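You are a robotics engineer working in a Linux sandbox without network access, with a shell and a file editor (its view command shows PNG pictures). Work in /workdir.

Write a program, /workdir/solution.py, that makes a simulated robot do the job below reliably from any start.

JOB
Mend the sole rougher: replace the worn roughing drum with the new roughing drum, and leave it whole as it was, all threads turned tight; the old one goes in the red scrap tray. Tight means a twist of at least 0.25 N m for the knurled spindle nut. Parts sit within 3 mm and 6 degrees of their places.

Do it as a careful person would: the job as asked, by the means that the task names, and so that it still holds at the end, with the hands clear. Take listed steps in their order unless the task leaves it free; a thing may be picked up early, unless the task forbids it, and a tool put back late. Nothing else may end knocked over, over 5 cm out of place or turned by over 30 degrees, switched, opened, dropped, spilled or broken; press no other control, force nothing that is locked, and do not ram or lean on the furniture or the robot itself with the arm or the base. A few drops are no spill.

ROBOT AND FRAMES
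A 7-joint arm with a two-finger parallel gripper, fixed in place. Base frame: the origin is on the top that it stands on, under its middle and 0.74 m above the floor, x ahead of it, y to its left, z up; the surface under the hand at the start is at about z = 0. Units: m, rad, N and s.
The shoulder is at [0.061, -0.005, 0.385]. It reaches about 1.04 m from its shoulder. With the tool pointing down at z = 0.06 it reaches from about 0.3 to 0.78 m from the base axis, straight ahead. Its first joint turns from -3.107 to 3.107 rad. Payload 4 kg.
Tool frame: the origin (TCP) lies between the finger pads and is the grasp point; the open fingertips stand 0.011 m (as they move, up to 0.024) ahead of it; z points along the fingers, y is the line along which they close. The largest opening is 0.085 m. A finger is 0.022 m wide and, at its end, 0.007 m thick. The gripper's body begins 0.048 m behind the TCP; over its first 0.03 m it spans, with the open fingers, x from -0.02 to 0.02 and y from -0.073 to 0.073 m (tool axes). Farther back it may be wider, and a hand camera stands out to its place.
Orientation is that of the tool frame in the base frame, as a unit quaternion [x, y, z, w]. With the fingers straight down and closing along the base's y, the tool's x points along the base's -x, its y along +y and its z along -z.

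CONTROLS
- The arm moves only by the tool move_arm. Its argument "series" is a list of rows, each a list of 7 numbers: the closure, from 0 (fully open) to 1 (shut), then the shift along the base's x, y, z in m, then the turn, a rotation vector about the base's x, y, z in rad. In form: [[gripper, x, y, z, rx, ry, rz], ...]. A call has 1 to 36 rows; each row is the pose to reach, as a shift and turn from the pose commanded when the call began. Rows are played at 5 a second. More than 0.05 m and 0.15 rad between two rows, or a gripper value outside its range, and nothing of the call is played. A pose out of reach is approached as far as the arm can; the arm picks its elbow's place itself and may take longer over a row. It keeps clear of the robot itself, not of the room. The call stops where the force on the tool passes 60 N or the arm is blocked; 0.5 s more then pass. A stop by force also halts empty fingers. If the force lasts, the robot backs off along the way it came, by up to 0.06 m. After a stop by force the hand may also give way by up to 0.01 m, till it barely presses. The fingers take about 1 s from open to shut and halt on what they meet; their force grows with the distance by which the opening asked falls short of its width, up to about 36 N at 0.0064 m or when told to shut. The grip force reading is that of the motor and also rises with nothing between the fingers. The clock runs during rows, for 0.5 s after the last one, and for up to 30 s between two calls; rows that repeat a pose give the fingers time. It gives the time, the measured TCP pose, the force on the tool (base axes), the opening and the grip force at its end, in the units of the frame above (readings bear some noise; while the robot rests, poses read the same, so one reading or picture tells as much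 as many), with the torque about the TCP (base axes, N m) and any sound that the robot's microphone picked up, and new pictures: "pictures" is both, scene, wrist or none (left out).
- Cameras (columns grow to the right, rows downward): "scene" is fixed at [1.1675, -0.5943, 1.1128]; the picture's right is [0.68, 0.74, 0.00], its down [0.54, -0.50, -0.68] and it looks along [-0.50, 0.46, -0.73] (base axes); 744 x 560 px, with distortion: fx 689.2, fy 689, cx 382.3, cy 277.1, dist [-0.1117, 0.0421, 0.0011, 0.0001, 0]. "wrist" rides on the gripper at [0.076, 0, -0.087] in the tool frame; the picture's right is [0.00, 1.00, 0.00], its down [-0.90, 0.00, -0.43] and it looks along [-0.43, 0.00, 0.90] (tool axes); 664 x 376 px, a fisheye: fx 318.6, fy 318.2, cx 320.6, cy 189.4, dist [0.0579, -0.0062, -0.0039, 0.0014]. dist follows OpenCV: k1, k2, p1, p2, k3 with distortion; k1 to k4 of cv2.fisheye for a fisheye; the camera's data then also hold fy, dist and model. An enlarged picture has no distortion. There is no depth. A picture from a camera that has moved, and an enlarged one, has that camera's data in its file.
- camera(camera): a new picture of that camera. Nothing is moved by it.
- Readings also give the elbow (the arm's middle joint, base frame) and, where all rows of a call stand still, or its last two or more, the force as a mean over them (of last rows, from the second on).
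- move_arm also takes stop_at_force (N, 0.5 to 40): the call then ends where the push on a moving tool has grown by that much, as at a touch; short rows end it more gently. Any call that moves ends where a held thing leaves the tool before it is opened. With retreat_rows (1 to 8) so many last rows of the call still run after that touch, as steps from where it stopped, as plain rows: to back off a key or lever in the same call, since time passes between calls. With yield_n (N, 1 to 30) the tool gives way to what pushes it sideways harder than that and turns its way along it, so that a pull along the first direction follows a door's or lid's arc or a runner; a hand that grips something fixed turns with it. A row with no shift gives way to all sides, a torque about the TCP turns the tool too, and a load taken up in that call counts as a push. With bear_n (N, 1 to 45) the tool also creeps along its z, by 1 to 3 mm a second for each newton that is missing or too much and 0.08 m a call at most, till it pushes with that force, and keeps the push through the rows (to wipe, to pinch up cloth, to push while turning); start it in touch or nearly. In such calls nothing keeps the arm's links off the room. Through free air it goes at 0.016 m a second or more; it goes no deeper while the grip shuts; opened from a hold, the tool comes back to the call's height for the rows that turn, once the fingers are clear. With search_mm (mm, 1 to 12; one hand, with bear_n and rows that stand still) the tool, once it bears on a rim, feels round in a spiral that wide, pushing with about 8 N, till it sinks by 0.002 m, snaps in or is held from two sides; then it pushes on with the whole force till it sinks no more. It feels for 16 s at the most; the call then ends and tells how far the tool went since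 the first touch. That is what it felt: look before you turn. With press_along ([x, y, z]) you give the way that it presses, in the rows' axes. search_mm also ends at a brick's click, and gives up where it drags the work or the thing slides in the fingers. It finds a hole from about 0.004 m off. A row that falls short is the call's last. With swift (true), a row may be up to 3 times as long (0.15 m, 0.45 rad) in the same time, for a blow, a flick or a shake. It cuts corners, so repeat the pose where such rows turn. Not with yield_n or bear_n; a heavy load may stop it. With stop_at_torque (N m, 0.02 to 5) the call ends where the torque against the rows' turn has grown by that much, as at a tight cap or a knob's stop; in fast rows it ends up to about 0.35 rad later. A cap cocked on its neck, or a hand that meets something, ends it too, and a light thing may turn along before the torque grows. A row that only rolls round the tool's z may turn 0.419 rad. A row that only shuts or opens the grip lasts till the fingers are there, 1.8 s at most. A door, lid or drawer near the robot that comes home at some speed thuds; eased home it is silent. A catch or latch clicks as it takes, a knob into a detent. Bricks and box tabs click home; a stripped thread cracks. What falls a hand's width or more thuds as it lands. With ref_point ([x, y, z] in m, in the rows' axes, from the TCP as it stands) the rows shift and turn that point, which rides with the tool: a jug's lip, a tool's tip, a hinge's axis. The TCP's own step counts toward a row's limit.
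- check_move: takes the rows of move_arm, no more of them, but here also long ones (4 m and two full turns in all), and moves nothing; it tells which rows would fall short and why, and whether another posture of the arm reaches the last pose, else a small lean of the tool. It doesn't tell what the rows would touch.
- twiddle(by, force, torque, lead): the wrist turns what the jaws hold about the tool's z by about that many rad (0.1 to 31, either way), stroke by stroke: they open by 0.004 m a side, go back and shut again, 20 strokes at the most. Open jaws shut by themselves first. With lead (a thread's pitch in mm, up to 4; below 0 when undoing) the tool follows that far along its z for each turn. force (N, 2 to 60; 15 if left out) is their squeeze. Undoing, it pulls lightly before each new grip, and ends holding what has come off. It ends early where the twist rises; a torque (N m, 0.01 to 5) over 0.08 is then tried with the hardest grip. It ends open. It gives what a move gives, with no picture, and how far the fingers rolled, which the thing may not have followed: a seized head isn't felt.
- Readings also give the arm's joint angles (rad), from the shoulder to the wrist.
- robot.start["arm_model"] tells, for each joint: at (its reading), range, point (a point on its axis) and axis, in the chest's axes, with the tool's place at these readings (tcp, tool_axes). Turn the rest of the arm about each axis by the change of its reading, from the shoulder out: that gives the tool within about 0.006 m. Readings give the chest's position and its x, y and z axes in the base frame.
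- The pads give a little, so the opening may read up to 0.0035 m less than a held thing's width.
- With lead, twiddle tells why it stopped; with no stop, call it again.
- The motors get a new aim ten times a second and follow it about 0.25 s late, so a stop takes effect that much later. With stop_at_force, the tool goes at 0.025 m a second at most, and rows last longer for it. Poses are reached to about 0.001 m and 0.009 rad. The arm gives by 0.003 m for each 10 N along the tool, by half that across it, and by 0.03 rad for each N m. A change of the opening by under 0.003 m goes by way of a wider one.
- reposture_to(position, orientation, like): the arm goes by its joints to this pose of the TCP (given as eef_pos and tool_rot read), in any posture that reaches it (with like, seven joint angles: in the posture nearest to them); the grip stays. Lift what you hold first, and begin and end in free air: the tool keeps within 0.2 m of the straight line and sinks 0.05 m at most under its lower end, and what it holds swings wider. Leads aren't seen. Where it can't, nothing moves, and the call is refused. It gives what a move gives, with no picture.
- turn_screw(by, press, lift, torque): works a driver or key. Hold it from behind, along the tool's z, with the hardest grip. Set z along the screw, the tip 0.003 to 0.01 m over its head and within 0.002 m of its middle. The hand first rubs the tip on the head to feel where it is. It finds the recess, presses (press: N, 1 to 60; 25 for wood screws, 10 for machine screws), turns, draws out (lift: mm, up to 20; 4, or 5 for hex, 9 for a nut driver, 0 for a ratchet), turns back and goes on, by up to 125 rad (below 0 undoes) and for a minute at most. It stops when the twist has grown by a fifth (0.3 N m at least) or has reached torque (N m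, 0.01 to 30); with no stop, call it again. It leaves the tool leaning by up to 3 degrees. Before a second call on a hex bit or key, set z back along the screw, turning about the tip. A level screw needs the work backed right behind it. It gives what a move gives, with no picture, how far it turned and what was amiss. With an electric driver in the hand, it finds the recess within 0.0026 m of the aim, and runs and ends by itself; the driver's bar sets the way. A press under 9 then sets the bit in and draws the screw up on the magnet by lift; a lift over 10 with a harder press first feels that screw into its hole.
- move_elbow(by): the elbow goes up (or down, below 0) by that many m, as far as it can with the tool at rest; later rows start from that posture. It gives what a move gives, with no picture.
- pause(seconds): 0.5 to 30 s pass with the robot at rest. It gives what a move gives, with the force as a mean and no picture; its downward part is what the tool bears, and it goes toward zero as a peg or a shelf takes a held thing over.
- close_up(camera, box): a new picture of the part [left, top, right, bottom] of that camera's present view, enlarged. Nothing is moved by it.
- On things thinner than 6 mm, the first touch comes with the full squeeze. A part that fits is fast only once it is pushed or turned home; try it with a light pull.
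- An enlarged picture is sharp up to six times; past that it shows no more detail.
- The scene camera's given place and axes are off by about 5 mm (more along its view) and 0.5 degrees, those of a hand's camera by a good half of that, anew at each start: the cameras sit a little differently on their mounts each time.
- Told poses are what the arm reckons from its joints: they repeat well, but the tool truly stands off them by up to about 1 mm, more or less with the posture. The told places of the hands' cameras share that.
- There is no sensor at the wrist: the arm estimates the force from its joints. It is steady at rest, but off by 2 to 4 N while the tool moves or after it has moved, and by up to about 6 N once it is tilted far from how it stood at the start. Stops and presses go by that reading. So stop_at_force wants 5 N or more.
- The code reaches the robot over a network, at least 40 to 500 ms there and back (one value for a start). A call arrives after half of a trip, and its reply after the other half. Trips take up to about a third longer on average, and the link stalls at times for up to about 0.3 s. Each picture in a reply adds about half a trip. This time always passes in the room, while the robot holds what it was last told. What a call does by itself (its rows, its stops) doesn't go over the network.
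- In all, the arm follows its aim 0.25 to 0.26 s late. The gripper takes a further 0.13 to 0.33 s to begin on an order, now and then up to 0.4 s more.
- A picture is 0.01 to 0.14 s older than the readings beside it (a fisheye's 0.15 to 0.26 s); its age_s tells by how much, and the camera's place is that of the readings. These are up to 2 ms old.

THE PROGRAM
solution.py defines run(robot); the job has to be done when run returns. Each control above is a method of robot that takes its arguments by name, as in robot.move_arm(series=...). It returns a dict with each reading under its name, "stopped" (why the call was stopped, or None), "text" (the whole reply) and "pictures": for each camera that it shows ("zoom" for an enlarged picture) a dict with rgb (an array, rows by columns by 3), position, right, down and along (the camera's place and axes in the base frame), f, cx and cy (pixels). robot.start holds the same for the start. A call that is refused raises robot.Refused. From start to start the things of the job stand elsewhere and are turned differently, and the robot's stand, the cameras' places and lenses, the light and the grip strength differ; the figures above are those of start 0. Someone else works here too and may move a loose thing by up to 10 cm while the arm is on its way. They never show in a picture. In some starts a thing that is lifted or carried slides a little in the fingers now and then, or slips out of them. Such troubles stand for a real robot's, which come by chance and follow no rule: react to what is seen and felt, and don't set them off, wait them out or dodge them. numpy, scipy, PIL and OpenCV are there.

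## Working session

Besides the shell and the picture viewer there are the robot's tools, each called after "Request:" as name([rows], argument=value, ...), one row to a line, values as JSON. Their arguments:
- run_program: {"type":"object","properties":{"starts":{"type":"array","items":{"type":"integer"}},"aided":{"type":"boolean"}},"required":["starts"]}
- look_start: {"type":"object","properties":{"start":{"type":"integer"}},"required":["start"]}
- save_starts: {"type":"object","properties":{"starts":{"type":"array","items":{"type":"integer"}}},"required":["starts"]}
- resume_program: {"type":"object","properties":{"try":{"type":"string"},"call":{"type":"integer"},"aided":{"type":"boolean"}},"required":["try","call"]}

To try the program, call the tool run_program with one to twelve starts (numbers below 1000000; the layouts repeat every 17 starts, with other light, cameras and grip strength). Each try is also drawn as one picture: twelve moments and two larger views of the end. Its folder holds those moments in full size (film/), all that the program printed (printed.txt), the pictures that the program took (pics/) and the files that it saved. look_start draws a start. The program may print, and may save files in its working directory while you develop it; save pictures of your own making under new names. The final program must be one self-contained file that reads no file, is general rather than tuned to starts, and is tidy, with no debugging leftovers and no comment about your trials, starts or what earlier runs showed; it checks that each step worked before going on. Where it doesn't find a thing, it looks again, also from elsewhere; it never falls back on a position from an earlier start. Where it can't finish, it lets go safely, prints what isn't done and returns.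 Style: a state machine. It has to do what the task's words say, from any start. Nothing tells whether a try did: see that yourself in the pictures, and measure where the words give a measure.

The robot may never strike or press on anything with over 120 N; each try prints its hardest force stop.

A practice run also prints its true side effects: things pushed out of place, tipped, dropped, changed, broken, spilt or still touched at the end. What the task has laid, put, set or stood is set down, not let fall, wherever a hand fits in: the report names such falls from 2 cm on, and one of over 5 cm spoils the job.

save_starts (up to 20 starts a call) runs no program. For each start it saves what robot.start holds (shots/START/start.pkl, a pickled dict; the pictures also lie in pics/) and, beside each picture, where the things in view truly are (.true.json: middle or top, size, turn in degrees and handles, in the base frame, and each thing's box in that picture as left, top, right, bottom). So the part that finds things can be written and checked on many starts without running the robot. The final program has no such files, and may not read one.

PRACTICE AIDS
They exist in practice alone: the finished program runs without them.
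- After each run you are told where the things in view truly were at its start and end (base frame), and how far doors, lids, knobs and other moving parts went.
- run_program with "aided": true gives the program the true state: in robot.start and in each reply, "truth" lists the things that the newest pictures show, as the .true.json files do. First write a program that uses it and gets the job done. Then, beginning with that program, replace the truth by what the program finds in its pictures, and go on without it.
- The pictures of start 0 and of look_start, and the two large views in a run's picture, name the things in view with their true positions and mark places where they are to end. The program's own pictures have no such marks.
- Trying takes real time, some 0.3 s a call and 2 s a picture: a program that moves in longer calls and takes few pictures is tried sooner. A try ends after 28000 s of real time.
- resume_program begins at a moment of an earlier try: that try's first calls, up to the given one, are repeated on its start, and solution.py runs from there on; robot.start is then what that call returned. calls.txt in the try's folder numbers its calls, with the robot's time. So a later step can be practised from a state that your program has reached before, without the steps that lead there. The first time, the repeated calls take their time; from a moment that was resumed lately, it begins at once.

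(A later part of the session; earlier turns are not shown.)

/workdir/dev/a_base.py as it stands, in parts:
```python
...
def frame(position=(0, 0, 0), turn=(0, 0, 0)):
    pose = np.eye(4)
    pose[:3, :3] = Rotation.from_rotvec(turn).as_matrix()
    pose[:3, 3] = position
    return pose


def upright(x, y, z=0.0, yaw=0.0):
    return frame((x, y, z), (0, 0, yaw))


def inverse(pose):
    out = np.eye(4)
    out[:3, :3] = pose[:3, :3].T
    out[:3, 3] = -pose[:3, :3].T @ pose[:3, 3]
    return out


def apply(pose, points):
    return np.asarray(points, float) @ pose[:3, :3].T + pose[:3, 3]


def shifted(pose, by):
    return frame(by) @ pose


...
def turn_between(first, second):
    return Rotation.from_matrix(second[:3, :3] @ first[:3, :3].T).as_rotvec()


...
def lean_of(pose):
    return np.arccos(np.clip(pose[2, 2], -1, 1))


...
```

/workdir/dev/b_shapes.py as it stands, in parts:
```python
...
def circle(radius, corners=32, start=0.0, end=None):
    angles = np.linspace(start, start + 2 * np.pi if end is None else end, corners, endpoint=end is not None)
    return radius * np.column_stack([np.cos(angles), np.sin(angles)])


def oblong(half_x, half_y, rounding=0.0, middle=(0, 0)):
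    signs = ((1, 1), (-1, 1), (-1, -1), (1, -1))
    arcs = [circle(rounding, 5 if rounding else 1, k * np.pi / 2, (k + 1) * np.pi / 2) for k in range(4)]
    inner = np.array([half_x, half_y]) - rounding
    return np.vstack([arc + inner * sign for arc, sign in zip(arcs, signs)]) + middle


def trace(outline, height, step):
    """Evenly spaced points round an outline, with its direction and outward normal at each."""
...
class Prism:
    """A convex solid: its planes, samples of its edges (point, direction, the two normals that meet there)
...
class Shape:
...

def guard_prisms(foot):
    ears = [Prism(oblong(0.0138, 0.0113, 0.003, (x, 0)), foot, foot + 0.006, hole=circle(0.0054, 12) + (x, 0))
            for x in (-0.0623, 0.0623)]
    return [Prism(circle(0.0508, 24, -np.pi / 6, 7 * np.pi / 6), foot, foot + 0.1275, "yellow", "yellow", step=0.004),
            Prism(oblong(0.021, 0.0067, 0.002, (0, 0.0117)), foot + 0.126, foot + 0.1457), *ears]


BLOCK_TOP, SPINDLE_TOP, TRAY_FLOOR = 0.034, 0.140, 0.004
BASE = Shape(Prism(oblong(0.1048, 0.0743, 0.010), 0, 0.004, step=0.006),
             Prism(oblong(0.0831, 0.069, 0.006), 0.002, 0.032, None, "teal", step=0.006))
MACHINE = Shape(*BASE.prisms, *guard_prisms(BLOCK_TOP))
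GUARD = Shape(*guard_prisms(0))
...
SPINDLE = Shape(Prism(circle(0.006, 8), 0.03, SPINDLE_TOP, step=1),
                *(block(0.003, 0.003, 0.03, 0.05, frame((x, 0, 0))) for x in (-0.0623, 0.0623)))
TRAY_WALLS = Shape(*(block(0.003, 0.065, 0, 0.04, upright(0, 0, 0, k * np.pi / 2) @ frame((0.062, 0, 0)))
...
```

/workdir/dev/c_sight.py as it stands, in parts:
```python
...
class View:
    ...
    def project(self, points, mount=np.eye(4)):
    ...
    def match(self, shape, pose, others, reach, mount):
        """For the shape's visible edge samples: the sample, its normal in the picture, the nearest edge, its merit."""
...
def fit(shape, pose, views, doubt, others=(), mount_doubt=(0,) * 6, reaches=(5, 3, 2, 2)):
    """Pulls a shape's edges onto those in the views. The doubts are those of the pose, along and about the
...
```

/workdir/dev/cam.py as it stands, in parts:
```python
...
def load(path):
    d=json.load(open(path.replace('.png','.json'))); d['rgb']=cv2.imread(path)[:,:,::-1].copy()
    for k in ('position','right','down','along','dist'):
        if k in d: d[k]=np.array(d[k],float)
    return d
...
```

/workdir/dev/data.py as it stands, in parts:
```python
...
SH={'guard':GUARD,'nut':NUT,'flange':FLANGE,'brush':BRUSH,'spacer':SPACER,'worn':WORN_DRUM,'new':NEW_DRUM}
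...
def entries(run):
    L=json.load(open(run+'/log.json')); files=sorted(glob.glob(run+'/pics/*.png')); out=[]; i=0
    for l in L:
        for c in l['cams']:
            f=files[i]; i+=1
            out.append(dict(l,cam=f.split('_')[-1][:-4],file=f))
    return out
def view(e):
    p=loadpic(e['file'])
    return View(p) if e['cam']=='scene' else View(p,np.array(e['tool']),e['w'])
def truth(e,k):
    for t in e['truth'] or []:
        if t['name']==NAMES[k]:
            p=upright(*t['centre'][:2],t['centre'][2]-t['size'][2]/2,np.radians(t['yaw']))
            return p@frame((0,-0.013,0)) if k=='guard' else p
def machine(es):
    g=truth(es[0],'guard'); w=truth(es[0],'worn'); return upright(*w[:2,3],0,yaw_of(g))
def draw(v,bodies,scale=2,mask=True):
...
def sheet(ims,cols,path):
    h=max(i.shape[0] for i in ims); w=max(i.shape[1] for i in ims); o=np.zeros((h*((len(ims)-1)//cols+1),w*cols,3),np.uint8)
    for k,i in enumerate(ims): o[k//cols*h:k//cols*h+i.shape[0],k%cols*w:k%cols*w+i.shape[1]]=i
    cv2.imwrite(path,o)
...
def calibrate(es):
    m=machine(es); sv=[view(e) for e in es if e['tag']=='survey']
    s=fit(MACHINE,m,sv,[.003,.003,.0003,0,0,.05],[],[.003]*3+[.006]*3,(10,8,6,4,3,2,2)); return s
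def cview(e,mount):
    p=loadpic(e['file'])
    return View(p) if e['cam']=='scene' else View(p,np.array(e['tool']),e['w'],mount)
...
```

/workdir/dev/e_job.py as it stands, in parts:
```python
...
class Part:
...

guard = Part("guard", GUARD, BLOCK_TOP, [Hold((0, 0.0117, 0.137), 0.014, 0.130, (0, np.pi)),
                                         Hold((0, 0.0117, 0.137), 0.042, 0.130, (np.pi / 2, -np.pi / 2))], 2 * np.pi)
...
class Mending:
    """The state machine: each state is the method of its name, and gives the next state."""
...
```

Request:
run_program(starts=[0,1,3,5,8,9,12,14], aided=true)

```text
start 0: the program ran to its end; ended at 95 s after 46 calls; force stops 0; side effects: none; picture: runs/014_start0/film.png
truly, at the start (base frame, m): new roughing drum middle [0.633, -0.118, 0.018], turned -74.0 degrees; brass brush middle [0.47, -0.005, 0.104], turned 0.0 degrees; clamp flange middle [0.47, -0.005, 0.122], turned 0.0 degrees; spindle guard middle [0.47, 0.008, 0.107], turned 0.0 degrees; knurled spindle nut middle [0.47, -0.005, 0.137], turned 0.0 degrees; worn roughing drum middle [0.47, -0.005, 0.06], turned 0.0 degrees; red scrap tray top [0.721, 0.052, 0.004], turned 14.0 degrees
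truly, at the end (base frame, m): new roughing drum middle [0.633, -0.118, 0.018], turned -74.0 degrees; brass brush middle [0.47, -0.005, 0.104], turned 0.0 degrees; clamp flange middle [0.47, -0.005, 0.122], turned 0.0 degrees; spindle guard middle [0.47, 0.008, 0.107], turned 0.0 degrees; knurled spindle nut middle [0.47, -0.005, 0.137], turned 0.0 degrees; worn roughing drum middle [0.47, -0.005, 0.06], turned 0.0 degrees; red scrap tray top [0.721, 0.052, 0.004], turned 14.0 degrees; leaflet middle [0.485, 0.279, 0.133], turned 3.0 degrees; red scrap tray middle [0.721, 0.052, 0.02], turned 14.0 degrees
time_s: 94.9
eef_pos: [0.4708, -0.0045, 0.2352]
tool_rot: [0.711, 0.703, 0.001, 0.0]
contact_force: [-1.2, 0.2, -2.0]
moment: [-0.03, -0.13, -0.07]
opening: 0.0851
grasp_force: 0.0
joint angles: [-0.084, 0.457, -0.094, 1.881, 0.056, 0.803, 1.52]
elbow: [0.2439, -0.021, 0.763]
out of reach, approached as far as the arm can: row 1
chest position: [-0.0, 0.0, 0.3848]
chest axes: [[1.0, 0.0, 0.0], [0.0, 1.0, 0.0], [0.0, 0.0, 1.0]]

start 1: the program ran to its end; ended at 113 s after 49 calls; force stops 0; side effects: none; picture: runs/014_start1/film.png
truly, at the start (base frame, m): new roughing drum middle [0.505, -0.136, 0.018], turned -64.0 degrees; brass brush middle [0.37, -0.005, 0.104], turned 0.0 degrees; clamp flange middle [0.37, -0.005, 0.122], turned 0.0 degrees; spindle guard middle [0.37, 0.008, 0.107], turned 0.0 degrees; knurled spindle nut middle [0.37, -0.005, 0.137], turned 0.0 degrees; worn roughing drum middle [0.37, -0.005, 0.06], turned 0.0 degrees; red scrap tray top [0.742, -0.086, 0.004], turned 27.0 degrees; leaflet middle [0.36, 0.201, 0.133], turned 2.0 degrees
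truly, at the end (base frame, m): new roughing drum middle [0.505, -0.136, 0.018], turned -64.0 degrees; brass brush middle [0.37, -0.005, 0.104], turned 0.0 degrees; clamp flange middle [0.37, -0.005, 0.122], turned 0.0 degrees; spindle guard middle [0.37, 0.008, 0.107], turned 0.0 degrees; knurled spindle nut middle [0.37, -0.005, 0.137], turned 0.0 degrees; worn roughing drum middle [0.37, -0.005, 0.06], turned 0.0 degrees; red scrap tray top [0.742, -0.086, 0.004], turned 27.0 degrees; leaflet middle [0.36, 0.201, 0.133], turned 2.0 degrees; red scrap tray middle [0.742, -0.086, 0.02], turned 27.0 degrees
time_s: 112.9
eef_pos: [0.3704, -0.0055, 0.2351]
tool_rot: [0.713, 0.701, 0.0, 0.002]
contact_force: [-0.5, 0.2, 0.3]
moment: [-0.22, -0.22, -0.13]
opening: 0.0853
grasp_force: 0.1
joint angles: [-0.393, 0.311, -0.459, 2.182, 0.218, 0.688, 1.337]
elbow: [0.1742, -0.0541, 0.7861]
out of reach, approached as far as the arm can: row 1
chest position: [0.0001, -0.0, 0.3849]
chest axes: [[1.0, 0.0, 0.0], [0.0, 1.0, 0.0], [0.0, 0.0, 1.0]]

start 3: the program ran to its end; ended at 98 s after 48 calls; force stops 0; side effects: none; picture: runs/014_start3/film.png
truly, at the start (base frame, m): new roughing drum middle [0.43, 0.142, 0.018], turned -99.0 degrees; brass brush middle [0.53, 0.005, 0.104], turned -180.0 degrees; clamp flange middle [0.53, 0.005, 0.122], turned -180.0 degrees; spindle guard middle [0.53, -0.008, 0.107], turned 180.0 degrees; knurled spindle nut middle [0.53, 0.005, 0.137], turned -180.0 degrees; worn roughing drum middle [0.53, 0.005, 0.06], turned -180.0 degrees; red scrap tray top [0.327, 0.002, 0.004], turned 167.0 degrees; leaflet middle [0.467, -0.277, 0.133], turned -165.0 degrees; red scrap tray middle [0.327, 0.002, 0.02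], turned 167.0 degrees
truly, at the end (base frame, m): new roughing drum middle [0.43, 0.142, 0.018], turned -99.0 degrees; brass brush middle [0.53, 0.005, 0.104], turned -180.0 degrees; clamp flange middle [0.53, 0.005, 0.122], turned -180.0 degrees; spindle guard middle [0.53, -0.008, 0.107], turned 180.0 degrees; knurled spindle nut middle [0.53, 0.005, 0.137], turned -180.0 degrees; worn roughing drum middle [0.53, 0.005, 0.06], turned -180.0 degrees; red scrap tray top [0.327, 0.002, 0.004], turned 167.0 degrees; red scrap tray middle [0.327, 0.002, 0.02], turned 167.0 degrees; leaflet middle [0.467, -0.277, 0.133], turned -165.0 degrees
skip there is no clear way
time_s: 97.7
eef_pos: [0.5297, 0.0056, 0.2351]
tool_rot: [0.705, 0.709, 0.001, 0.001]
contact_force: [-0.7, -0.7, -0.1]
moment: [0.0, -0.15, -0.03]
opening: 0.0852
grasp_force: 0.1
joint angles: [-0.15, 0.579, -0.243, 1.679, 0.169, 0.904, 1.419]
elbow: [0.2851, -0.04, 0.738]
out of reach, approached as far as the arm can: row 1
chest position: [-0.0002, -0.0002, 0.3849]
chest axes: [[1.0, 0.0, 0.0], [0.0, 1.0, 0.0], [0.0, 0.0, 1.0]]

start 5: the program ran to its end; ended at 107 s after 48 calls; force stops 0; side effects: none; picture: runs/014_start5/film.png
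truly, at the start (base frame, m): new roughing drum middle [0.202, -0.403, 0.018], turned -38.0 degrees; brass brush middle [0.005, -0.53, 0.104], turned 90.0 degrees; clamp flange middle [0.005, -0.53, 0.122], turned 90.0 degrees; spindle guard middle [-0.008, -0.53, 0.107], turned 90.0 degrees; knurled spindle nut middle [0.005, -0.53, 0.137], turned 90.0 degrees; worn roughing drum middle [0.005, -0.53, 0.06], turned 90.0 degrees; red scrap tray top [0.01, -0.33, 0.004], turned 100.0 degrees; red scrap tray middle [0.01, -0.33, 0.02], turned 100.0 degrees; leaflet middle [-0.24, -0.649, 0.133], turned 81.0 degrees
truly, at the end (base frame, m): new roughing drum middle [0.202, -0.403, 0.018], turned -38.0 degrees; brass brush middle [0.005, -0.53, 0.104], turned 90.0 degrees; clamp flange middle [0.005, -0.53, 0.122], turned 90.0 degrees; spindle guard middle [-0.008, -0.53, 0.107], turned 90.0 degrees; knurled spindle nut middle [0.005, -0.53, 0.137], turned 90.0 degrees; worn roughing drum middle [0.005, -0.53, 0.06], turned 90.0 degrees; red scrap tray top [0.01, -0.33, 0.004], turned 100.0 degrees; red scrap tray middle [0.01, -0.33, 0.02], turned 100.0 degrees; leaflet middle [-0.24, -0.649, 0.133], turned 81.0 degrees
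skip there is no clear way
time_s: 106.9
eef_pos: [0.0046, -0.5297, 0.2352]
tool_rot: [0.999, -0.052, -0.002, -0.001]
contact_force: [0.9, 0.9, -0.6]
moment: [-0.06, 0.0, -0.01]
opening: 0.0851
grasp_force: 0.1
joint angles: [-1.785, 0.696, -0.188, 1.436, 0.145, 1.023, 1.459]
elbow: [-0.002, -0.2621, 0.7081]
out of reach, approached as far as the arm can: row 1
chest position: [0.0, -0.0, 0.3848]
chest axes: [[1.0, 0.0, 0.0], [0.0, 1.0, 0.0], [0.0, 0.0, 1.0]]

start 8: the program ran to its end; ended at 103 s after 46 calls; force stops 0; side effects: none; picture: runs/014_start8/film.png
truly, at the start (base frame, m): new roughing drum middle [0.493, -0.186, 0.018], turned 62.0 degrees; brass brush middle [0.37, -0.055, 0.104], turned 0.0 degrees; clamp flange middle [0.37, -0.055, 0.122], turned 0.0 degrees; spindle guard middle [0.37, -0.042, 0.107], turned 0.0 degrees; knurled spindle nut middle [0.37, -0.055, 0.137], turned 0.0 degrees; worn roughing drum middle [0.37, -0.055, 0.06], turned 0.0 degrees; red scrap tray top [0.687, -0.109, 0.004], turned -142.0 degrees; leaflet middle [0.34, 0.198, 0.133], turned 10.0 degrees
truly, at the end (base frame, m): new roughing drum middle [0.493, -0.186, 0.018], turned 62.0 degrees; brass brush middle [0.37, -0.055, 0.104], turned 0.0 degrees; clamp flange middle [0.37, -0.055, 0.122], turned 0.0 degrees; spindle guard middle [0.37, -0.042, 0.107], turned 0.0 degrees; knurled spindle nut middle [0.37, -0.055, 0.137], turned 0.0 degrees; worn roughing drum middle [0.37, -0.055, 0.06], turned 0.0 degrees; red scrap tray top [0.687, -0.109, 0.004], turned -142.0 degrees; leaflet middle [0.34, 0.198, 0.133], turned 10.0 degrees; red scrap tray middle [0.687, -0.109, 0.02], turned -142.0 degrees
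time_s: 102.5
eef_pos: [0.3689, -0.0562, 0.2347]
tool_rot: [0.768, 0.64, -0.001, 0.002]
contact_force: [0.2, 0.8, 0.6]
moment: [-0.18, 0.11, 0.03]
opening: 0.0851
grasp_force: 0.1
joint angles: [-0.675, 0.351, -0.621, 2.166, 0.316, 0.71, 1.23]
elbow: [0.1658, -0.0931, 0.7811]
out of reach, approached as far as the arm can: row 1
chest position: [0.0001, -0.0, 0.3849]
chest axes: [[1.0, 0.0, 0.0], [0.0, 1.0, 0.0], [0.0, 0.0, 1.0]]

start 9: the program ran to its end; ended at 105 s after 46 calls; force stops 0; side effects: none; picture: runs/014_start9/film.png
truly, at the start (base frame, m): new roughing drum middle [0.393, -0.175, 0.018], turned -88.0 degrees; brass brush middle [0.37, -0.055, 0.104], turned 0.0 degrees; clamp flange middle [0.37, -0.055, 0.122], turned 0.0 degrees; spindle guard middle [0.37, -0.042, 0.107], turned 0.0 degrees; knurled spindle nut middle [0.37, -0.055, 0.137], turned 0.0 degrees; worn roughing drum middle [0.37, -0.055, 0.06], turned 0.0 degrees; red scrap tray top [0.582, -0.179, 0.004], turned 176.0 degrees; leaflet middle [0.461, 0.164, 0.133], turned 6.0 degrees
truly, at the end (base frame, m): new roughing drum middle [0.393, -0.175, 0.018], turned -88.0 degrees; brass brush middle [0.37, -0.055, 0.104], turned 0.0 degrees; clamp flange middle [0.37, -0.055, 0.122], turned 0.0 degrees; spindle guard middle [0.37, -0.042, 0.107], turned 0.0 degrees; knurled spindle nut middle [0.37, -0.055, 0.137], turned 0.0 degrees; worn roughing drum middle [0.37, -0.055, 0.06], turned 0.0 degrees; red scrap tray top [0.582, -0.179, 0.004], turned 176.0 degrees; leaflet middle [0.461, 0.164, 0.133], turned 6.0 degrees; red scrap tray middle [0.582, -0.179, 0.02], turned 176.0 degrees
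time_s: 105.0
eef_pos: [0.3704, -0.0551, 0.2355]
tool_rot: [0.767, 0.641, -0.001, 0.001]
contact_force: [0.5, -0.9, 1.6]
moment: [0.13, 0.03, 0.16]
opening: 0.0851
grasp_force: 0.0
joint angles: [-0.356, 0.293, -0.216, 2.171, 0.101, 0.684, 1.463]
elbow: [0.1711, -0.047, 0.788]
out of reach, approached as far as the arm can: row 1
chest position: [0.0001, -0.0002, 0.3848]
chest axes: [[1.0, 0.0, 0.0], [0.0, 1.0, 0.0], [0.0, 0.0, 1.0]]

start 12: the program ran to its end; ended at 105 s after 48 calls; force stops 0; side effects: none; picture: runs/014_start12/film.png
truly, at the start (base frame, m): new roughing drum middle [0.538, -0.026, 0.018], turned 121.0 degrees; brass brush middle [0.32, 0.145, 0.104], turned 0.0 degrees; clamp flange middle [0.32, 0.145, 0.122], turned 0.0 degrees; spindle guard middle [0.32, 0.158, 0.107], turned 0.0 degrees; knurled spindle nut middle [0.32, 0.145, 0.137], turned 0.0 degrees; worn roughing drum middle [0.32, 0.145, 0.06], turned 0.0 degrees; red scrap tray top [0.541, 0.121, 0.004], turned -9.0 degrees; red scrap tray middle [0.541, 0.121, 0.02], turned -9.0 degrees; leaflet middle [0.239, 0.359, 0.133], turned -6.0 degrees
truly, at the end (base frame, m): new roughing drum middle [0.538, -0.026, 0.018], turned 121.0 degrees; brass brush middle [0.32, 0.145, 0.104], turned 0.0 degrees; clamp flange middle [0.32, 0.145, 0.122], turned 0.0 degrees; spindle guard middle [0.32, 0.158, 0.107], turned 0.0 degrees; knurled spindle nut middle [0.32, 0.145, 0.137], turned 0.0 degrees; worn roughing drum middle [0.32, 0.145, 0.06], turned 0.0 degrees; red scrap tray top [0.541, 0.121, 0.004], turned -9.0 degrees; leaflet middle [0.239, 0.359, 0.133], turned -6.0 degrees; red scrap tray middle [0.541, 0.121, 0.02], turned -9.0 degrees
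time_s: 105.3
eef_pos: [0.3192, 0.1453, 0.2352]
tool_rot: [0.505, 0.863, 0.002, 0.0]
contact_force: [1.5, -0.8, -0.2]
moment: [0.04, 0.18, -0.06]
opening: 0.0853
grasp_force: 0.0
joint angles: [0.143, 0.281, -0.436, 2.22, 0.188, 0.67, 1.368]
elbow: [0.1739, 0.0098, 0.79]
out of reach, approached as far as the arm can: row 1
chest position: [0.0, 0.0001, 0.3848]
chest axes: [[1.0, 0.0, 0.0], [0.0, 1.0, 0.0], [0.0, 0.0, 1.0]]

start 14: the program ran to its end; ended at 97 s after 46 calls; force stops 0; side effects: none; picture: runs/014_start14/film.png
truly, at the start (base frame, m): new roughing drum middle [0.641, -0.337, 0.018], turned -46.0 degrees; brass brush middle [0.47, -0.155, 0.104], turned 0.0 degrees; clamp flange middle [0.47, -0.155, 0.122], turned 0.0 degrees; spindle guard middle [0.47, -0.142, 0.107], turned 0.0 degrees; knurled spindle nut middle [0.47, -0.155, 0.137], turned 0.0 degrees; worn roughing drum middle [0.47, -0.155, 0.06], turned 0.0 degrees; red scrap tray top [0.692, -0.114, 0.004], turned 123.0 degrees; red scrap tray middle [0.692, -0.114, 0.02], turned 123.0 degrees; leaflet middle [0.567, 0.178, 0.133], turned -1.0 degrees
truly, at the end (base frame, m): new roughing drum middle [0.641, -0.337, 0.018], turned -46.0 degrees; brass brush middle [0.47, -0.155, 0.104], turned 0.0 degrees; clamp flange middle [0.47, -0.155, 0.122], turned 0.0 degrees; spindle guard middle [0.47, -0.142, 0.107], turned 0.0 degrees; knurled spindle nut middle [0.47, -0.155, 0.137], turned 0.0 degrees; worn roughing drum middle [0.47, -0.155, 0.06], turned 0.0 degrees; red scrap tray top [0.692, -0.114, 0.004], turned 123.0 degrees; red scrap tray middle [0.692, -0.114, 0.02], turned 123.0 degrees; leaflet middle [0.567, 0.178, 0.133], turned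 -1.0 degrees
time_s: 97.2
eef_pos: [0.4692, -0.1547, 0.2349]
tool_rot: [0.822, 0.57, -0.001, 0.0]
contact_force: [-0.5, -0.6, -0.2]
moment: [0.06, -0.09, 0.01]
opening: 0.0851
grasp_force: 0.1
joint angles: [-0.583, 0.531, -0.316, 1.785, 0.211, 0.859, 1.381]
elbow: [0.2331, -0.121, 0.749]
out of reach, approached as far as the arm can: row 1
chest position: [0.0, 0.0, 0.3847]
chest axes: [[1.0, 0.0, 0.0], [0.0, 1.0, 0.0], [0.0, 0.0, 1.0]]
```

```bash
cd /workdir; grep -h 'CAL\|SURVEY\|SETBACK' runs/014_*/trace.txt; cat > /tmp/b.py <<'E'
exec(open('/workdir/dev/data.py').read())
import re
runs=sorted(glob.glob('runs/014_*'))
D=[]
for r in runs:
    es=entries(r); m=machine(es)
    l=[x for x in open(r+'/trace.txt') if 'CAL' in x][0]
    g=re.findall(r'\[([^\]]*)\]',l); mt=frame(np.array(g[1].split(),float)/1e3,np.radians(eval(g[2])))
    ws=[e for e in es if e['cam']=='wrist' and e['tag']!='start']
    vs=[cview(e,mt) for e in ws]
    out=[]
    for sel in (slice(0,6),slice(6,10),slice(10,-3),slice(-3,None),slice(0,None)):
        s=fit(MACHINE,m,vs[sel],[.003,.003,.0003,0,0,.05],[],[.004]*3+[.006]*3,(5,4,3,2,2))
        M=mt@s.mount
        print(r[-8:],'%.2f'%s.rating,(s.pose-m)[:3,3]*1e3,M[:3,3]*1e3,np.degrees(turn_between(np.eye(4),M)))
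    print()
E
python3 /tmp/b.py
```

```text
  CAL [470.5  -4.6   0. ] -0.04 [3.  2.6 4. ] [0.35, 0.21, 0.13] err=[ 0.5 -0.  -0.1] lean=0.0/0 yaw=-0.0
  SURVEY tray [720.4  52.5  -1.2] leaflet [484.5 281.   -1.6] drum [ 632.9 -116.9   -1.2]
  CAL [370.6  -5.1   0. ] -0.30 [-1.1  4.2  2.5] [0.18, 0.18, 0.11] err=[ 0.7 -0.5 -0.1] lean=0.0/0 yaw=-0.3
  SURVEY tray [743.5 -88.8  -2.7] leaflet [360.5 201.6   2. ] drum [ 504.4 -136.7   -0.7]
  CAL [319.5 145.4   0. ] -0.17 [-1.3  1.9  6.2] [0.34, -0.07, -0.02] err=[-0.5 -0.  -0.1] lean=0.0/0 yaw=-0.2
  SURVEY tray [537.5 121.9   1.2] leaflet [239.4 359.7   2.8] drum [535.3 -24.1   2. ]
  CAL [ 469.6 -154.3   -0. ] 0.20 [ 1.7  3.3 -1.5] [0.67, -0.14, -0.06] err=[-0.4  0.3 -0.2] lean=0.0/0 yaw=0.2
  SURVEY tray [ 689.9 -111.1    1. ] leaflet [564.7 181.1  -1.2] drum [ 640.6 -334.6   -1. ]
  CAL [529.7   5.3   0. ] 179.69 [1.9 4.8 7. ] [0.14, -0.19, -0.12] err=[-0.4  0.7 -0.1] lean=0.0/0 yaw=-0.3
  SURVEY tray [328.1   4.   -1.6] leaflet [ 466.5 -277.3   -0.3] drum [430.6 142.6  -1.2]
  CAL [   4.4 -529.8   -0. ] 90.16 [-4.2  4.5  1.6] [-0.02, 0.06, 0.06] err=[-0.1  0.2 -0.2] lean=0.0/0 yaw=0.2
  SURVEY tray [   8.8 -332.3    1.2] leaflet [-240.  -649.     3.8] drum [ 200.7 -401.8   -2.5]
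  CAL [369.2 -55.8   0. ] -0.22 [-1.6  3.5  0.5] [0.08, 0.2, 0.11] err=[-0.7 -1.2 -0.1] lean=0.0/0 yaw=-0.2
  SURVEY tray [ 683.8 -111.3   -2.2] leaflet [339.  198.8   1.5] drum [ 490.7 -185.7   -1.2]
  CAL [369.9 -55.5  -0. ] 0.09 [-2.7  2.  -3. ] [0.08, -0.19, -0.06] err=[-0.1 -0.9 -0.2] lean=0.0/0 yaw=0.1
  SURVEY tray [ 580.2 -176.9   -1.1] leaflet [460.  164.5   0.1] drum [ 392.6 -174.3   -1. ]
4_start0 0.67 [ 0.54  0.37 -0.  ] [2.86 2.37 3.55] [0.27 0.25 0.14]
4_start0 0.63 [0.4  0.42 0.01] [3.12 2.54 5.37] [0.4  0.14 0.3 ]
4_start0 0.62 [ 0.68 -0.   -0.9 ] [ 2.73 -0.15  4.84] [0.09 0.23 0.15]
4_start0 0.78 [ 0.68  0.05 -0.01] [2.79 3.08 3.19] [0.41 0.25 0.17]
4_start0 0.62 [ 0.59  0.25 -0.92] [2.83 2.47 4.52] [0.4  0.23 0.19]

4_start1 0.72 [ 0.67 -0.16 -0.01] [-1.56  4.08  2.14] [ 0.15  0.33 -0.25]
4_start1 0.66 [0.74 0.11 0.01] [-1.08  4.09  3.21] [0.24 0.23 0.01]
4_start1 0.60 [ 0.48 -0.11 -0.52] [-1.31  0.88  3.12] [-0.2   0.23 -0.06]
4_start1 0.78 [ 0.52 -0.08 -0.  ] [-1.    4.57  1.83] [0.26 0.17 0.09]
4_start1 0.65 [ 0.57 -0.1  -0.46] [-1.35  4.19  2.55] [ 0.22  0.28 -0.13]

_start12 0.69 [-0.36  0.39 -0.01] [-1.69  1.84  5.81] [ 0.31  0.06 -0.33]
_start12 0.65 [-0.31  0.93 -0.01] [0.44 1.63 5.15] [ 0.27 -0.23 -0.24]
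_start12 0.61 [-0.3   0.49 -0.72] [-1.74 -0.46  6.69] [ 0.13  0.08 -0.4 ]
_start12 0.75 [-0.32  0.45 -0.01] [-1.46  2.08  5.64] [ 0.38 -0.06 -0.04]
_start12 0.63 [-0.34  0.44 -1.12] [-1.97  1.44  6.69] [ 0.33  0.12 -0.36]

_start14 0.71 [-0.32  0.81  0.  ] [ 1.52  3.26 -1.62] [ 0.66 -0.07 -0.15]
_start14 0.63 [-0.47  0.74 -0.  ] [ 1.7   3.5  -1.67] [ 0.66 -0.17  0.13]
_start14 0.60 [-0.33  0.68 -0.59] [ 2.05  0.59 -1.1 ] [ 0.39 -0.19 -0.04]
_start14 0.72 [-0.32  0.59 -0.01] [ 1.8   3.78 -2.43] [ 0.73 -0.14 -0.04]
_start14 0.63 [-0.37  0.67 -1.19] [ 2.08  3.02 -0.93] [ 0.7  -0.25  0.21]

4_start3 0.73 [-0.43  0.18  0.  ] [1.59 5.   6.95] [ 0.19 -0.05 -0.5 ]
4_start3 0.65 [-0.23  0.56  0.  ] [0.62 3.98 7.22] [-0.01  0.13 -0.58]
4_start3 0.62 [-0.25  0.13 -0.27] [1.91 1.59 7.1 ] [-0.27 -0.18 -0.28]
4_start3 0.76 [-0.17  0.33  0.  ] [2.31 5.14 6.22] [ 0.19 -0.24 -0.14]
4_start3 0.64 [-0.26  0.28 -0.46] [1.71 4.82 7.14] [ 0.18 -0.06 -0.51]

4_start5 0.73 [-0.64  0.28 -0.  ] [-3.63  4.56  1.28] [-0.   -0.14  0.46]
4_start5 0.62 [-0.33 -0.05 -0.  ] [-4.27  4.38  1.52] [-0.04  0.04  0.24]
4_start5 0.64 [-0.48  0.06 -0.53] [-3.56  1.24  2.15] [-0.39 -0.12  0.28]
4_start5 0.76 [-0.38  0.08 -0.  ] [-4.03  4.96  0.96] [0.06 0.02 0.05]
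4_start5 0.65 [-0.46  0.16 -0.66] [-3.68  4.43  1.93] [ 0.02 -0.1   0.33]

4_start8 0.71 [-0.63 -0.75  0.  ] [-2.16  3.11 -0.19] [-0.04  0.38 -0.27]
4_start8 0.64 [-0.66 -0.47 -0.  ] [-2.75  3.66  0.25] [0.14 0.41 0.07]
4_start8 0.63 [-0.9  -0.72 -0.51] [-1.63  0.53  0.77] [-0.27  0.2   0.06]
4_start8 0.76 [-0.63 -0.86 -0.  ] [-1.34  3.7  -0.43] [0.11 0.12 0.07]
4_start8 0.65 [-0.73 -0.79 -0.65] [-1.83  3.31  0.44] [ 0.08  0.28 -0.02]

4_start9 0.61 [-0.1  -0.36 -0.01] [-2.82  1.49 -4.13] [-0.07 -0.19  0.01]
4_start9 0.60 [-0.19 -0.34  0.  ] [-2.84  1.79 -3.06] [ 0.04 -0.24  0.24]
4_start9 0.57 [-0.18 -0.65 -0.74] [-2.33 -1.12 -2.09] [-0.25 -0.31  0.13]
4_start9 0.71 [-0.16 -0.68 -0.  ] [-2.65  2.6  -3.84] [ 0.18 -0.23 -0.06]
4_start9 0.58 [-0.14 -0.57 -0.91] [-2.54  1.88 -2.88] [ 0.12 -0.27  0.16]
```

```bash
cd /workdir; cat > /tmp/b.py <<'E'
exec(open('/workdir/dev/data.py').read())
import re
runs=sorted(glob.glob('runs/014_*'))
P=dict(px=.1048,py=.0743,pz=.004,pz0=0,bx=.0831,by=.069,bz=.032,gr=.0508,gz=.1615,gy=-.0254,gz0=.034,hx=.021,hy=.0067,hc=.0117,hz=.1797,ex=.0623,ehx=.0138,ehy=.0113,ez=.040,er=.0054,eh=.0623)
def build(p):
    p=collections.namedtuple('P',p)(**p)
    a=np.arcsin(-p.gy/p.gr)
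    return [Prism(oblong(p.px,p.py,.010),p.pz0,p.pz,step=.006),Prism(oblong(p.bx,p.by,.006),.002,p.bz,None,'teal',step=.006),
      Prism(circle(p.gr,24,-a,np.pi+a),p.gz0,p.gz,'yellow','yellow',step=.004),Prism(oblong(p.hx,p.hy,.002,(0,p.hc)),.160,p.hz),
      *[Prism(oblong(p.ehx,p.ehy,.003,(s*p.ex,0)),p.gz0,p.ez,hole=circle(p.er,12)+(s*p.eh,0)) for s in (-1,1)]]
R=[]
for r in runs:
    es=entries(r); m=machine(es)
    l=[x for x in open(r+'/trace.txt') if 'CAL' in x][0]
    g=re.findall(r'\[([^\]]*)\]',l); mt=frame(np.array(g[1].split(),float)/1e3,np.radians(eval(g[2])))
    ws=[e for e in es if e['cam']=='wrist' and e['tag']!='start']
    vs=[view(e) for e in ws]
    for v in vs: v.colours=None; v.lens={k:x for k,x in v.lens.items() if k!='rgb'}
    R.append(dict(vs=vs,pose=m,mount=mt,true=m,name=r))
keys=list(P)
from scipy.spatial import cKDTree
for it,reach in enumerate((3,3,3,2,2,2,2,2)):
    pr=build(P); S=Shape(*pr); allp=np.vstack([q.edges[:,0] for q in pr]); tree=cKDTree(allp); dP=[]
    for k in keys:
        q=np.vstack([x.edges[:,0] for x in build({**P,k:P[k]+1e-7})]); assert len(q)==len(allp),k; dP.append((q-allp)/1e-7)
    dP=np.array(dP); n=len(keys)+9*len(R); H=np.zeros((n,n)); g=np.zeros(n); tot=0;cnt=0
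    for ri,r in enumerate(R):
        for v in r['vs']:
            pts,nr,f,me=v.match(S,r['pose'],[],reach,r['mount']); idx=tree.query(pts)[1]
            res=lambda pts=pts,pose=r['pose'],mount=r['mount']:((v.project(apply(pose,pts),mount)-f)*nr).sum(1)
            r0=res(); e=1e-6
            J=[(res(pts=pts+e*d[idx])-r0)/e for d in dP]
            J+=[(res(pose=r['pose']@upright(*(e*np.eye(4)[k])))-r0)/e for k in (0,1,3)]
            J+=[(res(mount=r['mount']@frame(e*np.eye(6)[k,:3],e*np.eye(6)[k,3:]))-r0)/e for k in range(6)]
            J=np.array(J).T; w=me/(1+(r0/(.4*reach))**2)**2; ix=np.r_[np.arange(len(keys)),len(keys)+9*ri+np.arange(9)]
            H[np.ix_(ix,ix)]+=(J.T*w)@J; g[ix]+=(J.T*w)@r0; tot+=(np.minimum(2.5*me,1)*np.exp(-r0**2)).sum(); cnt+=len(r0)
    H+=np.eye(n)/.003**2; H[3,3]+=1e14
    st=-np.linalg.solve(H,g)*1.5
    for k,d in zip(keys,st): P[k]+=d
    for ri,r in enumerate(R):
        d=st[len(keys)+9*ri:][:9]; r['pose']=r['pose']@upright(d[0],d[1],0,d[2]); r['mount']=r['mount']@frame(d[3:6],d[6:])
    print(it,'%.3f'%(tot/cnt),{k:round(float(x)*1e3,2) for k,x in P.items()},flush=True)
for r in R: print(r['name'],(r['pose']-r['true'])[:3,3]*1e3,r['mount'][:3,3]*1e3,np.degrees(turn_between(np.eye(4),r['mount'])))
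pickle.dump({r['name']:(r['pose'],r['mount']) for r in R},open('/tmp/rich.pkl','wb'))
E
time python3 /tmp/b.py
```

```text
0 0.545 {'px': 105.1, 'py': 74.99, 'pz': 4.13, 'pz0': 0.0, 'bx': 83.75, 'by': 69.39, 'bz': 30.96, 'gr': 51.64, 'gz': 159.2, 'gy': -25.79, 'gz0': 34.6, 'hx': 21.33, 'hy': 6.46, 'hc': 11.82, 'hz': 178.36, 'ex': 64.06, 'ehx': 12.04, 'ehy': 11.66, 'ez': 39.54, 'er': 5.26, 'eh': 63.39}
1 0.718 {'px': 105.37, 'py': 75.2, 'pz': 3.42, 'pz0': 0.0, 'bx': 84.16, 'by': 69.63, 'bz': 30.19, 'gr': 52.06, 'gz': 158.11, 'gy': -26.0, 'gz0': 34.45, 'hx': 21.49, 'hy': 6.45, 'hc': 12.02, 'hz': 177.43, 'ex': 64.12, 'ehx': 12.16, 'ehy': 11.76, 'ez': 39.07, 'er': 5.32, 'eh': 63.85}
2 0.759 {'px': 105.39, 'py': 75.21, 'pz': 3.38, 'pz0': 0.0, 'bx': 84.23, 'by': 69.67, 'bz': 30.17, 'gr': 52.08, 'gz': 158.04, 'gy': -26.02, 'gz0': 34.72, 'hx': 21.48, 'hy': 6.47, 'hc': 12.06, 'hz': 177.33, 'ex': 64.06, 'ehx': 12.24, 'ehy': 11.75, 'ez': 39.06, 'er': 5.34, 'eh': 63.89}
3 0.763 {'px': 105.37, 'py': 75.19, 'pz': 3.51, 'pz0': 0.0, 'bx': 84.36, 'by': 69.66, 'bz': 30.07, 'gr': 52.1, 'gz': 158.06, 'gy': -26.02, 'gz0': 34.75, 'hx': 21.49, 'hy': 6.49, 'hc': 12.06, 'hz': 177.26, 'ex': 64.06, 'ehx': 12.26, 'ehy': 11.76, 'ez': 39.09, 'er': 5.35, 'eh': 63.9}
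4 0.765 {'px': 105.36, 'py': 75.19, 'pz': 3.57, 'pz0': 0.0, 'bx': 84.42, 'by': 69.65, 'bz': 30.05, 'gr': 52.1, 'gz': 158.06, 'gy': -26.02, 'gz0': 34.75, 'hx': 21.48, 'hy': 6.51, 'hc': 12.06, 'hz': 177.22, 'ex': 64.06, 'ehx': 12.27, 'ehy': 11.77, 'ez': 39.09, 'er': 5.35, 'eh': 63.9}
5 0.765 {'px': 105.36, 'py': 75.19, 'pz': 3.58, 'pz0': 0.0, 'bx': 84.45, 'by': 69.64, 'bz': 30.06, 'gr': 52.1, 'gz': 158.06, 'gy': -26.02, 'gz0': 34.74, 'hx': 21.48, 'hy': 6.52, 'hc': 12.06, 'hz': 177.19, 'ex': 64.05, 'ehx': 12.27, 'ehy': 11.77, 'ez': 39.09, 'er': 5.35, 'eh': 63.9}
6 0.765 {'px': 105.35, 'py': 75.19, 'pz': 3.58, 'pz0': 0.0, 'bx': 84.46, 'by': 69.63, 'bz': 30.06, 'gr': 52.1, 'gz': 158.06, 'gy': -26.02, 'gz0': 34.73, 'hx': 21.48, 'hy': 6.53, 'hc': 12.06, 'hz': 177.17, 'ex': 64.05, 'ehx': 12.28, 'ehy': 11.77, 'ez': 39.09, 'er': 5.35, 'eh': 63.9}
7 0.765 {'px': 105.35, 'py': 75.19, 'pz': 3.58, 'pz0': 0.0, 'bx': 84.47, 'by': 69.63, 'bz': 30.07, 'gr': 52.1, 'gz': 158.05, 'gy': -26.02, 'gz0': 34.72, 'hx': 21.48, 'hy': 6.53, 'hc': 12.06, 'hz': 177.16, 'ex': 64.05, 'ehx': 12.28, 'ehy': 11.77, 'ez': 39.09, 'er': 5.35, 'eh': 63.9}
runs/014_start0 [0.64 0.01 0.  ] [3.01 0.53 1.67] [0.07 0.22 0.11]
runs/014_start1 [ 0.5  -0.13  0.  ] [-1.32  2.    0.25] [-0.12  0.27 -0.11]
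runs/014_start12 [-0.37  0.44  0.  ] [-1.88 -0.46  4.13] [ 0.02  0.06 -0.22]
runs/014_start14 [-0.32  0.57  0.  ] [ 2.05  1.15 -3.92] [ 0.38 -0.21  0.1 ]
runs/014_start3 [-0.22  0.44  0.  ] [1.8  2.61 4.9 ] [-0.16 -0.09 -0.47]
runs/014_start5 [-0.33  0.1   0.  ] [-4.01  2.34 -0.54] [-0.31 -0.02  0.22]
runs/014_start8 [-0.85 -0.79  0.  ] [-1.94  1.19 -1.89] [-0.23  0.3  -0.08]
runs/014_start9 [-0.15 -0.6   0.  ] [-2.67 -0.41 -5.56] [-0.27 -0.24  0.12]
real	0m8.336s
user	0m8.074s
sys	0m0.487s
```

```bash
cd /workdir; python3 - <<'E'
import re
p='dev/b_shapes.py'; s=open(p).read()
old=s[s.index('def guard_prisms'):s.index('MACHINE = ')]
new='''def guard_prisms(foot):
    ears = [Prism(oblong(0.0123, 0.0118, 0.003, (x, 0)), foot, foot + 0.0051, hole=circle(0.0053, 12) + (x, 0))
            for x in (-PIN, PIN)]
    return [Prism(circle(0.0521, 24, -np.pi / 6, 7 * np.pi / 6), foot, foot + 0.124, "yellow", "yellow", step=0.004),
            Prism(oblong(0.0215, 0.0065, 0.002, (0, 0.012)), foot + 0.123, foot + 0.1432), *ears]


BLOCK_TOP, GUARD_SEAT, SPINDLE_TOP, PIN, TRAY_FLOOR = 0.030, 0.034, 0.140, 0.064, 0.004
BASE = Shape(Prism(oblong(0.1053, 0.0752, 0.010), 0, 0.0036, step=0.006),
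             Prism(oblong(0.0845, 0.0696, 0.006), 0.002, BLOCK_TOP, None, "teal", step=0.006))
'''
s=s.replace(old,new).replace('*guard_prisms(BLOCK_TOP)','*guard_prisms(GUARD_SEAT)').replace('for x in (-0.0623, 0.0623)))','for x in (-PIN, PIN)))')
open(p,'w').write(s)
p='dev/e_job.py'; s=open(p).read()
s=s.replace('Part("guard", GUARD, BLOCK_TOP,','Part("guard", GUARD, GUARD_SEAT,').replace('0.0117','0.012')
open(p,'w').write(s)
E
cat > /tmp/c.py <<'E'
exec(open('/workdir/dev/data.py').read())
import re
rich=pickle.load(open('/tmp/rich.pkl','rb'))
for r in sorted(glob.glob('runs/014_*')):
    es=entries(r); m,M0=rich[r]
    vs=[view(e) for e in es if e['cam']=='wrist' and e['tag'].startswith('survey')]
    class R: start=dict(eef_pos=[0,0,0],tool_rot=[0,0,0,1])
    j=Mending(R); j.machine=shifted(m,(.008,-.006,0))@upright(0,0,0,.03); j.calibrate(vs); M=j.arm.mount
    cam=frame((.076,0,-.087)); cam[:3,:3]=np.column_stack([[0,1,0],[-.903,0,-.43],[-.43,0,.903]])
    e=apply(cam@M@inverse(M0)@inverse(cam),(0,0,.015))-(0,0,.015)
    print(r[-8:],(j.machine-m)[:3,3]*1e3,(M-M0)[:3,3]*1e3,np.degrees(turn_between(M0,M)),'at tcp',e*1e3)
es=entries('runs/013_start0'); m,mount=rich['runs/014_start0']
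for i,k in ((9,'guard'),(10,'guard'),(11,'guard'),(12,'nut'),(16,'nut'),(27,'nut'),(28,'nut'),(29,'flange'),(30,'flange'),(31,'flange'),(32,'brush'),(33,'brush'),(34,'brush'),(35,'spacer'),(36,'spacer'),(37,'spacer'),(38,'worn'),(41,'worn'),(42,'new'),(43,'new'),(44,'new'),(45,'new'),(46,'new')):
    v=cview(es[i],mount); p=truth(es[i],k)
    if k=='nut': p=p@upright(0,0,0,np.pi/10)
    s=fit(SH[k],p,[v],(.004,.004,.006,.04,.04,.1)); print(i,k,es[i]['tag'],'%.2f'%s.rating,(apply(s.pose,SH[k].middle)-apply(p,SH[k].middle))*1e3,'%.1f'%np.degrees(lean_of(s.pose)))
E
python3 /tmp/c.py
```

```text
4_start0 [0.03 0.03 0.01] [0.05 0.02 0.03] [-0.   -0.   -0.03] at tcp [-0.06  0.05  0.05]
4_start1 [ 0.02  0.01 -0.01] [-0.18  0.11  0.03] [ 0.03  0.03 -0.02] at tcp [-0.09 -0.1   0.05]
_start12 [-0.1  -0.04  0.01] [ 0.2   0.17 -0.08] [ 0.02 -0.04  0.05] at tcp [-0.11  0.11 -0.09]
_start14 [ 0.11  0.03 -0.01] [-0.28 -0.03  0.07] [ 0.    0.09 -0.18] at tcp [-0.03 -0.01  0.11]
4_start3 [-0.04  0.07  0.03] [-0.1   0.07 -0.04] [ 0.   -0.02  0.12] at tcp [-0.06 -0.19 -0.03]
4_start5 [-0.1  -0.02 -0.01] [ 0.11  0.07 -0.09] [ 0.01 -0.04  0.07] at tcp [-0.04 -0.   -0.07]
4_start8 [-0.07 -0.   -0.  ] [-0.02  0.11  0.17] [ 0.02  0.   -0.01] at tcp [-0.16 -0.    0.16]
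4_start9 [ 0.04  0.01 -0.03] [ 0.05 -0.03  0.11] [ 0.    0.01 -0.04] at tcp [-0.05  0.08  0.14]
9 guard approach guard 0.89 [ 0.7   0.04 -0.23] 0.1
10 guard carry guard 0.83 [0.03 0.   0.18] 0.1
11 guard release guard 0.84 [ 0.89 -0.56 -0.23] 0.1
12 nut approach spindle nut 0.73 [ 0.28  0.   -1.68] 0.4
16 nut approach spindle nut 0.72 [ 0.35  0.06 -1.38] 0.6
27 nut carry spindle nut 0.69 [-0.73  1.03 -2.  ] 0.2
28 nut release spindle nut 0.76 [-0.64  0.29 -2.6 ] 1.1
29 flange approach clamp flange 0.66 [-1.42 -0.41 -5.09] 0.8
30 flange carry clamp flange 0.81 [ 0.59  0.32 -0.47] 1.2
31 flange release clamp flange 0.77 [ 0.08  0.17 -2.73] 1.6
32 brush approach brass brush 0.73 [1.51 0.04 0.63] 0.6
33 brush carry brass brush 0.49 [ 0.67  0.49 -0.81] 1.7
34 brush release brass brush 0.64 [ 0.63  0.32 -1.1 ] 0.9
35 spacer approach spacer 0.70 [1.09 0.23 0.16] 1.3
36 spacer carry spacer 0.75 [-0.13  0.56 -0.52] 1.3
37 spacer release spacer 0.82 [ 0.13  0.16 -1.64] 0.8
38 worn approach worn drum 0.74 [-0.01 -1.58 -3.48] 2.7
41 worn release worn drum 0.89 [ 0.45  0.58 -2.12] 0.9
42 new approach new drum 0.88 [ 0.29  0.66 -0.64] 0.8
43 new approach new drum 0.89 [0.46 0.46 0.32] 0.5
44 new carry new drum 0.83 [ 0.87  0.58 -0.2 ] 1.2
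45 new lower new drum 0.81 [-0.    1.08  0.37] 1.2
46 new carry new drum 0.82 [ 1.65 -0.29  0.06] 0.5
```

```bash
cd /workdir; cat > /tmp/d.py <<'E'
exec(open('/workdir/dev/data.py').read())
from scipy.spatial import cKDTree
rich=pickle.load(open('/tmp/rich.pkl','rb'))
es=entries('runs/013_start0'); m,mount=rich['runs/014_start0']
def rg(r,b,t,h,c=32): return Prism(circle(r,c),b,t,None,'dark',circle(h,16),.002)
J_={'nut':(dict(r=.019,b=.004,t=.018,h=.0062),lambda r,b,t,h:[rg(r,b,t,h,10)],(12,13,14,15,16,17,18,22,23,24,25,26,27,28)),
'flange':(dict(r=.021,b=0,t=.012,h=.0072),lambda r,b,t,h:[rg(r,b,t,h)],(29,30,31)),
'brush':(dict(r=.0355,b=0,t=.012,h=.0072,R=.018,T=.024),lambda r,b,t,h,R,T:[rg(r,b,t,h),rg(R,t-.001,T,h)],(32,33,34)),
'spacer':(dict(r=.015,b=0,t=.014,h=.0072),lambda r,b,t,h:[rg(r,b,t,h)],(35,36,37)),
'worn':(dict(r=.0265,b=0,t=.036,h=.0072),lambda r,b,t,h:[rg(r,b,t,h)],(38,41)),
'new':(dict(r=.0265,b=0,t=.036,h=.0072),lambda r,b,t,h:[rg(r,b,t,h)],(2,3,4,5,6,8,9,10,11,12,16,27,28,42,43,44,45,46))}
ims=[]
for k,(P,build,idx) in J_.items():
    R=[dict(v=cview(es[i],mount),pose=truth(es[i],k)@upright(0,0,0,np.pi/10),d=np.zeros(2)) for i in idx if truth(es[i],k) is not None]
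    keys=list(P)
    for it,reach in enumerate((4,3,3,2,2,2)):
        pr=build(**P); S=Shape(*pr); allp=np.vstack([q.edges[:,0] for q in pr]); tree=cKDTree(allp); dP=[]
        for kk in keys:
            q=np.vstack([x.edges[:,0] for x in build(**{**P,kk:P[kk]+1e-9})])
            dP.append((q-allp)/1e-9 if len(q)==len(allp) else allp*0)
        n=len(keys)+2*len(R); H=np.zeros((n,n)); g=np.zeros(n); tot=cnt=0
        for ri,r in enumerate(R):
            v=r['v']; pose=shifted(r['pose'],(*r['d'],0)); pts,nr,f,me=v.match(S,pose,[],reach,np.eye(4))
            ix=np.r_[np.arange(len(keys)),len(keys)+2*ri+np.arange(2)]
            H[ix[-2:],ix[-2:]]+=1/.0005**2; g[ix[-2:]]+=r['d']/.0005**2
            if len(pts)==0: continue
            ii=tree.query(pts)[1]
            res=lambda pts=pts,pose=pose:((v.project(apply(pose,pts))-f)*nr).sum(1)
            r0=res(); e=1e-6
            J=np.array([(res(pts=pts+e*d[ii])-r0)/e for d in dP]+[(res(pose=shifted(pose,e*np.eye(3)[q]))-r0)/e for q in (0,1)]).T
            w=me/(1+(r0/(.4*reach))**2)**2
            H[np.ix_(ix,ix)]+=(J.T*w)@J; g[ix]+=(J.T*w)@r0; tot+=(np.minimum(2.5*me,1)*np.exp(-r0**2)).sum(); cnt+=len(r0)
        st=-np.linalg.solve(H+np.eye(n)/.003**2,g)
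        for kk,d in zip(keys,st): P[kk]+=d
        for ri,r in enumerate(R): r['d']+=st[len(keys)+2*ri:][:2]
    print(k,'%.3f'%(tot/cnt),{kk:round(float(x)*1e3,2) for kk,x in P.items()},np.mean([r['d'] for r in R],0)*1e3)
    for r in R[-2:]:
        v=r['v']; p=shifted(r['pose'],(*r['d'],0)); scale=3;half=80
        im=draw(v,[(S,p)],scale,False); c=(v.project(apply(p,S.middle))*scale).astype(int); h=half*scale
        im=cv2.copyMakeBorder(im,h,h,h,h,cv2.BORDER_CONSTANT); ims.append(im[c[1]:c[1]+2*h,c[0]:c[0]+2*h])
sheet(ims,4,'/tmp/o.png')
E
python3 /tmp/d.py
```

```text
nut 0.772 {'r': 19.08, 'b': 3.62, 't': 16.21, 'h': 6.26} [0.32 0.05]
flange 0.725 {'r': 20.83, 'b': -2.34, 't': 10.58, 'h': 7.62} [0.03 0.02]
brush 0.591 {'r': 36.65, 'b': 2.51, 't': 8.71, 'h': 7.42, 'R': 17.88, 'T': 21.91} [-0.1  0.2]
spacer 0.738 {'r': 14.93, 'b': -1.13, 't': 13.17, 'h': 7.46} [0.2  0.18]
worn 0.776 {'r': 26.35, 'b': -2.29, 't': 34.68, 'h': 7.42} [0.35 0.15]
new 0.820 {'r': 26.64, 'b': 0.21, 't': 35.24, 'h': 6.83} [0.22 0.17]
```

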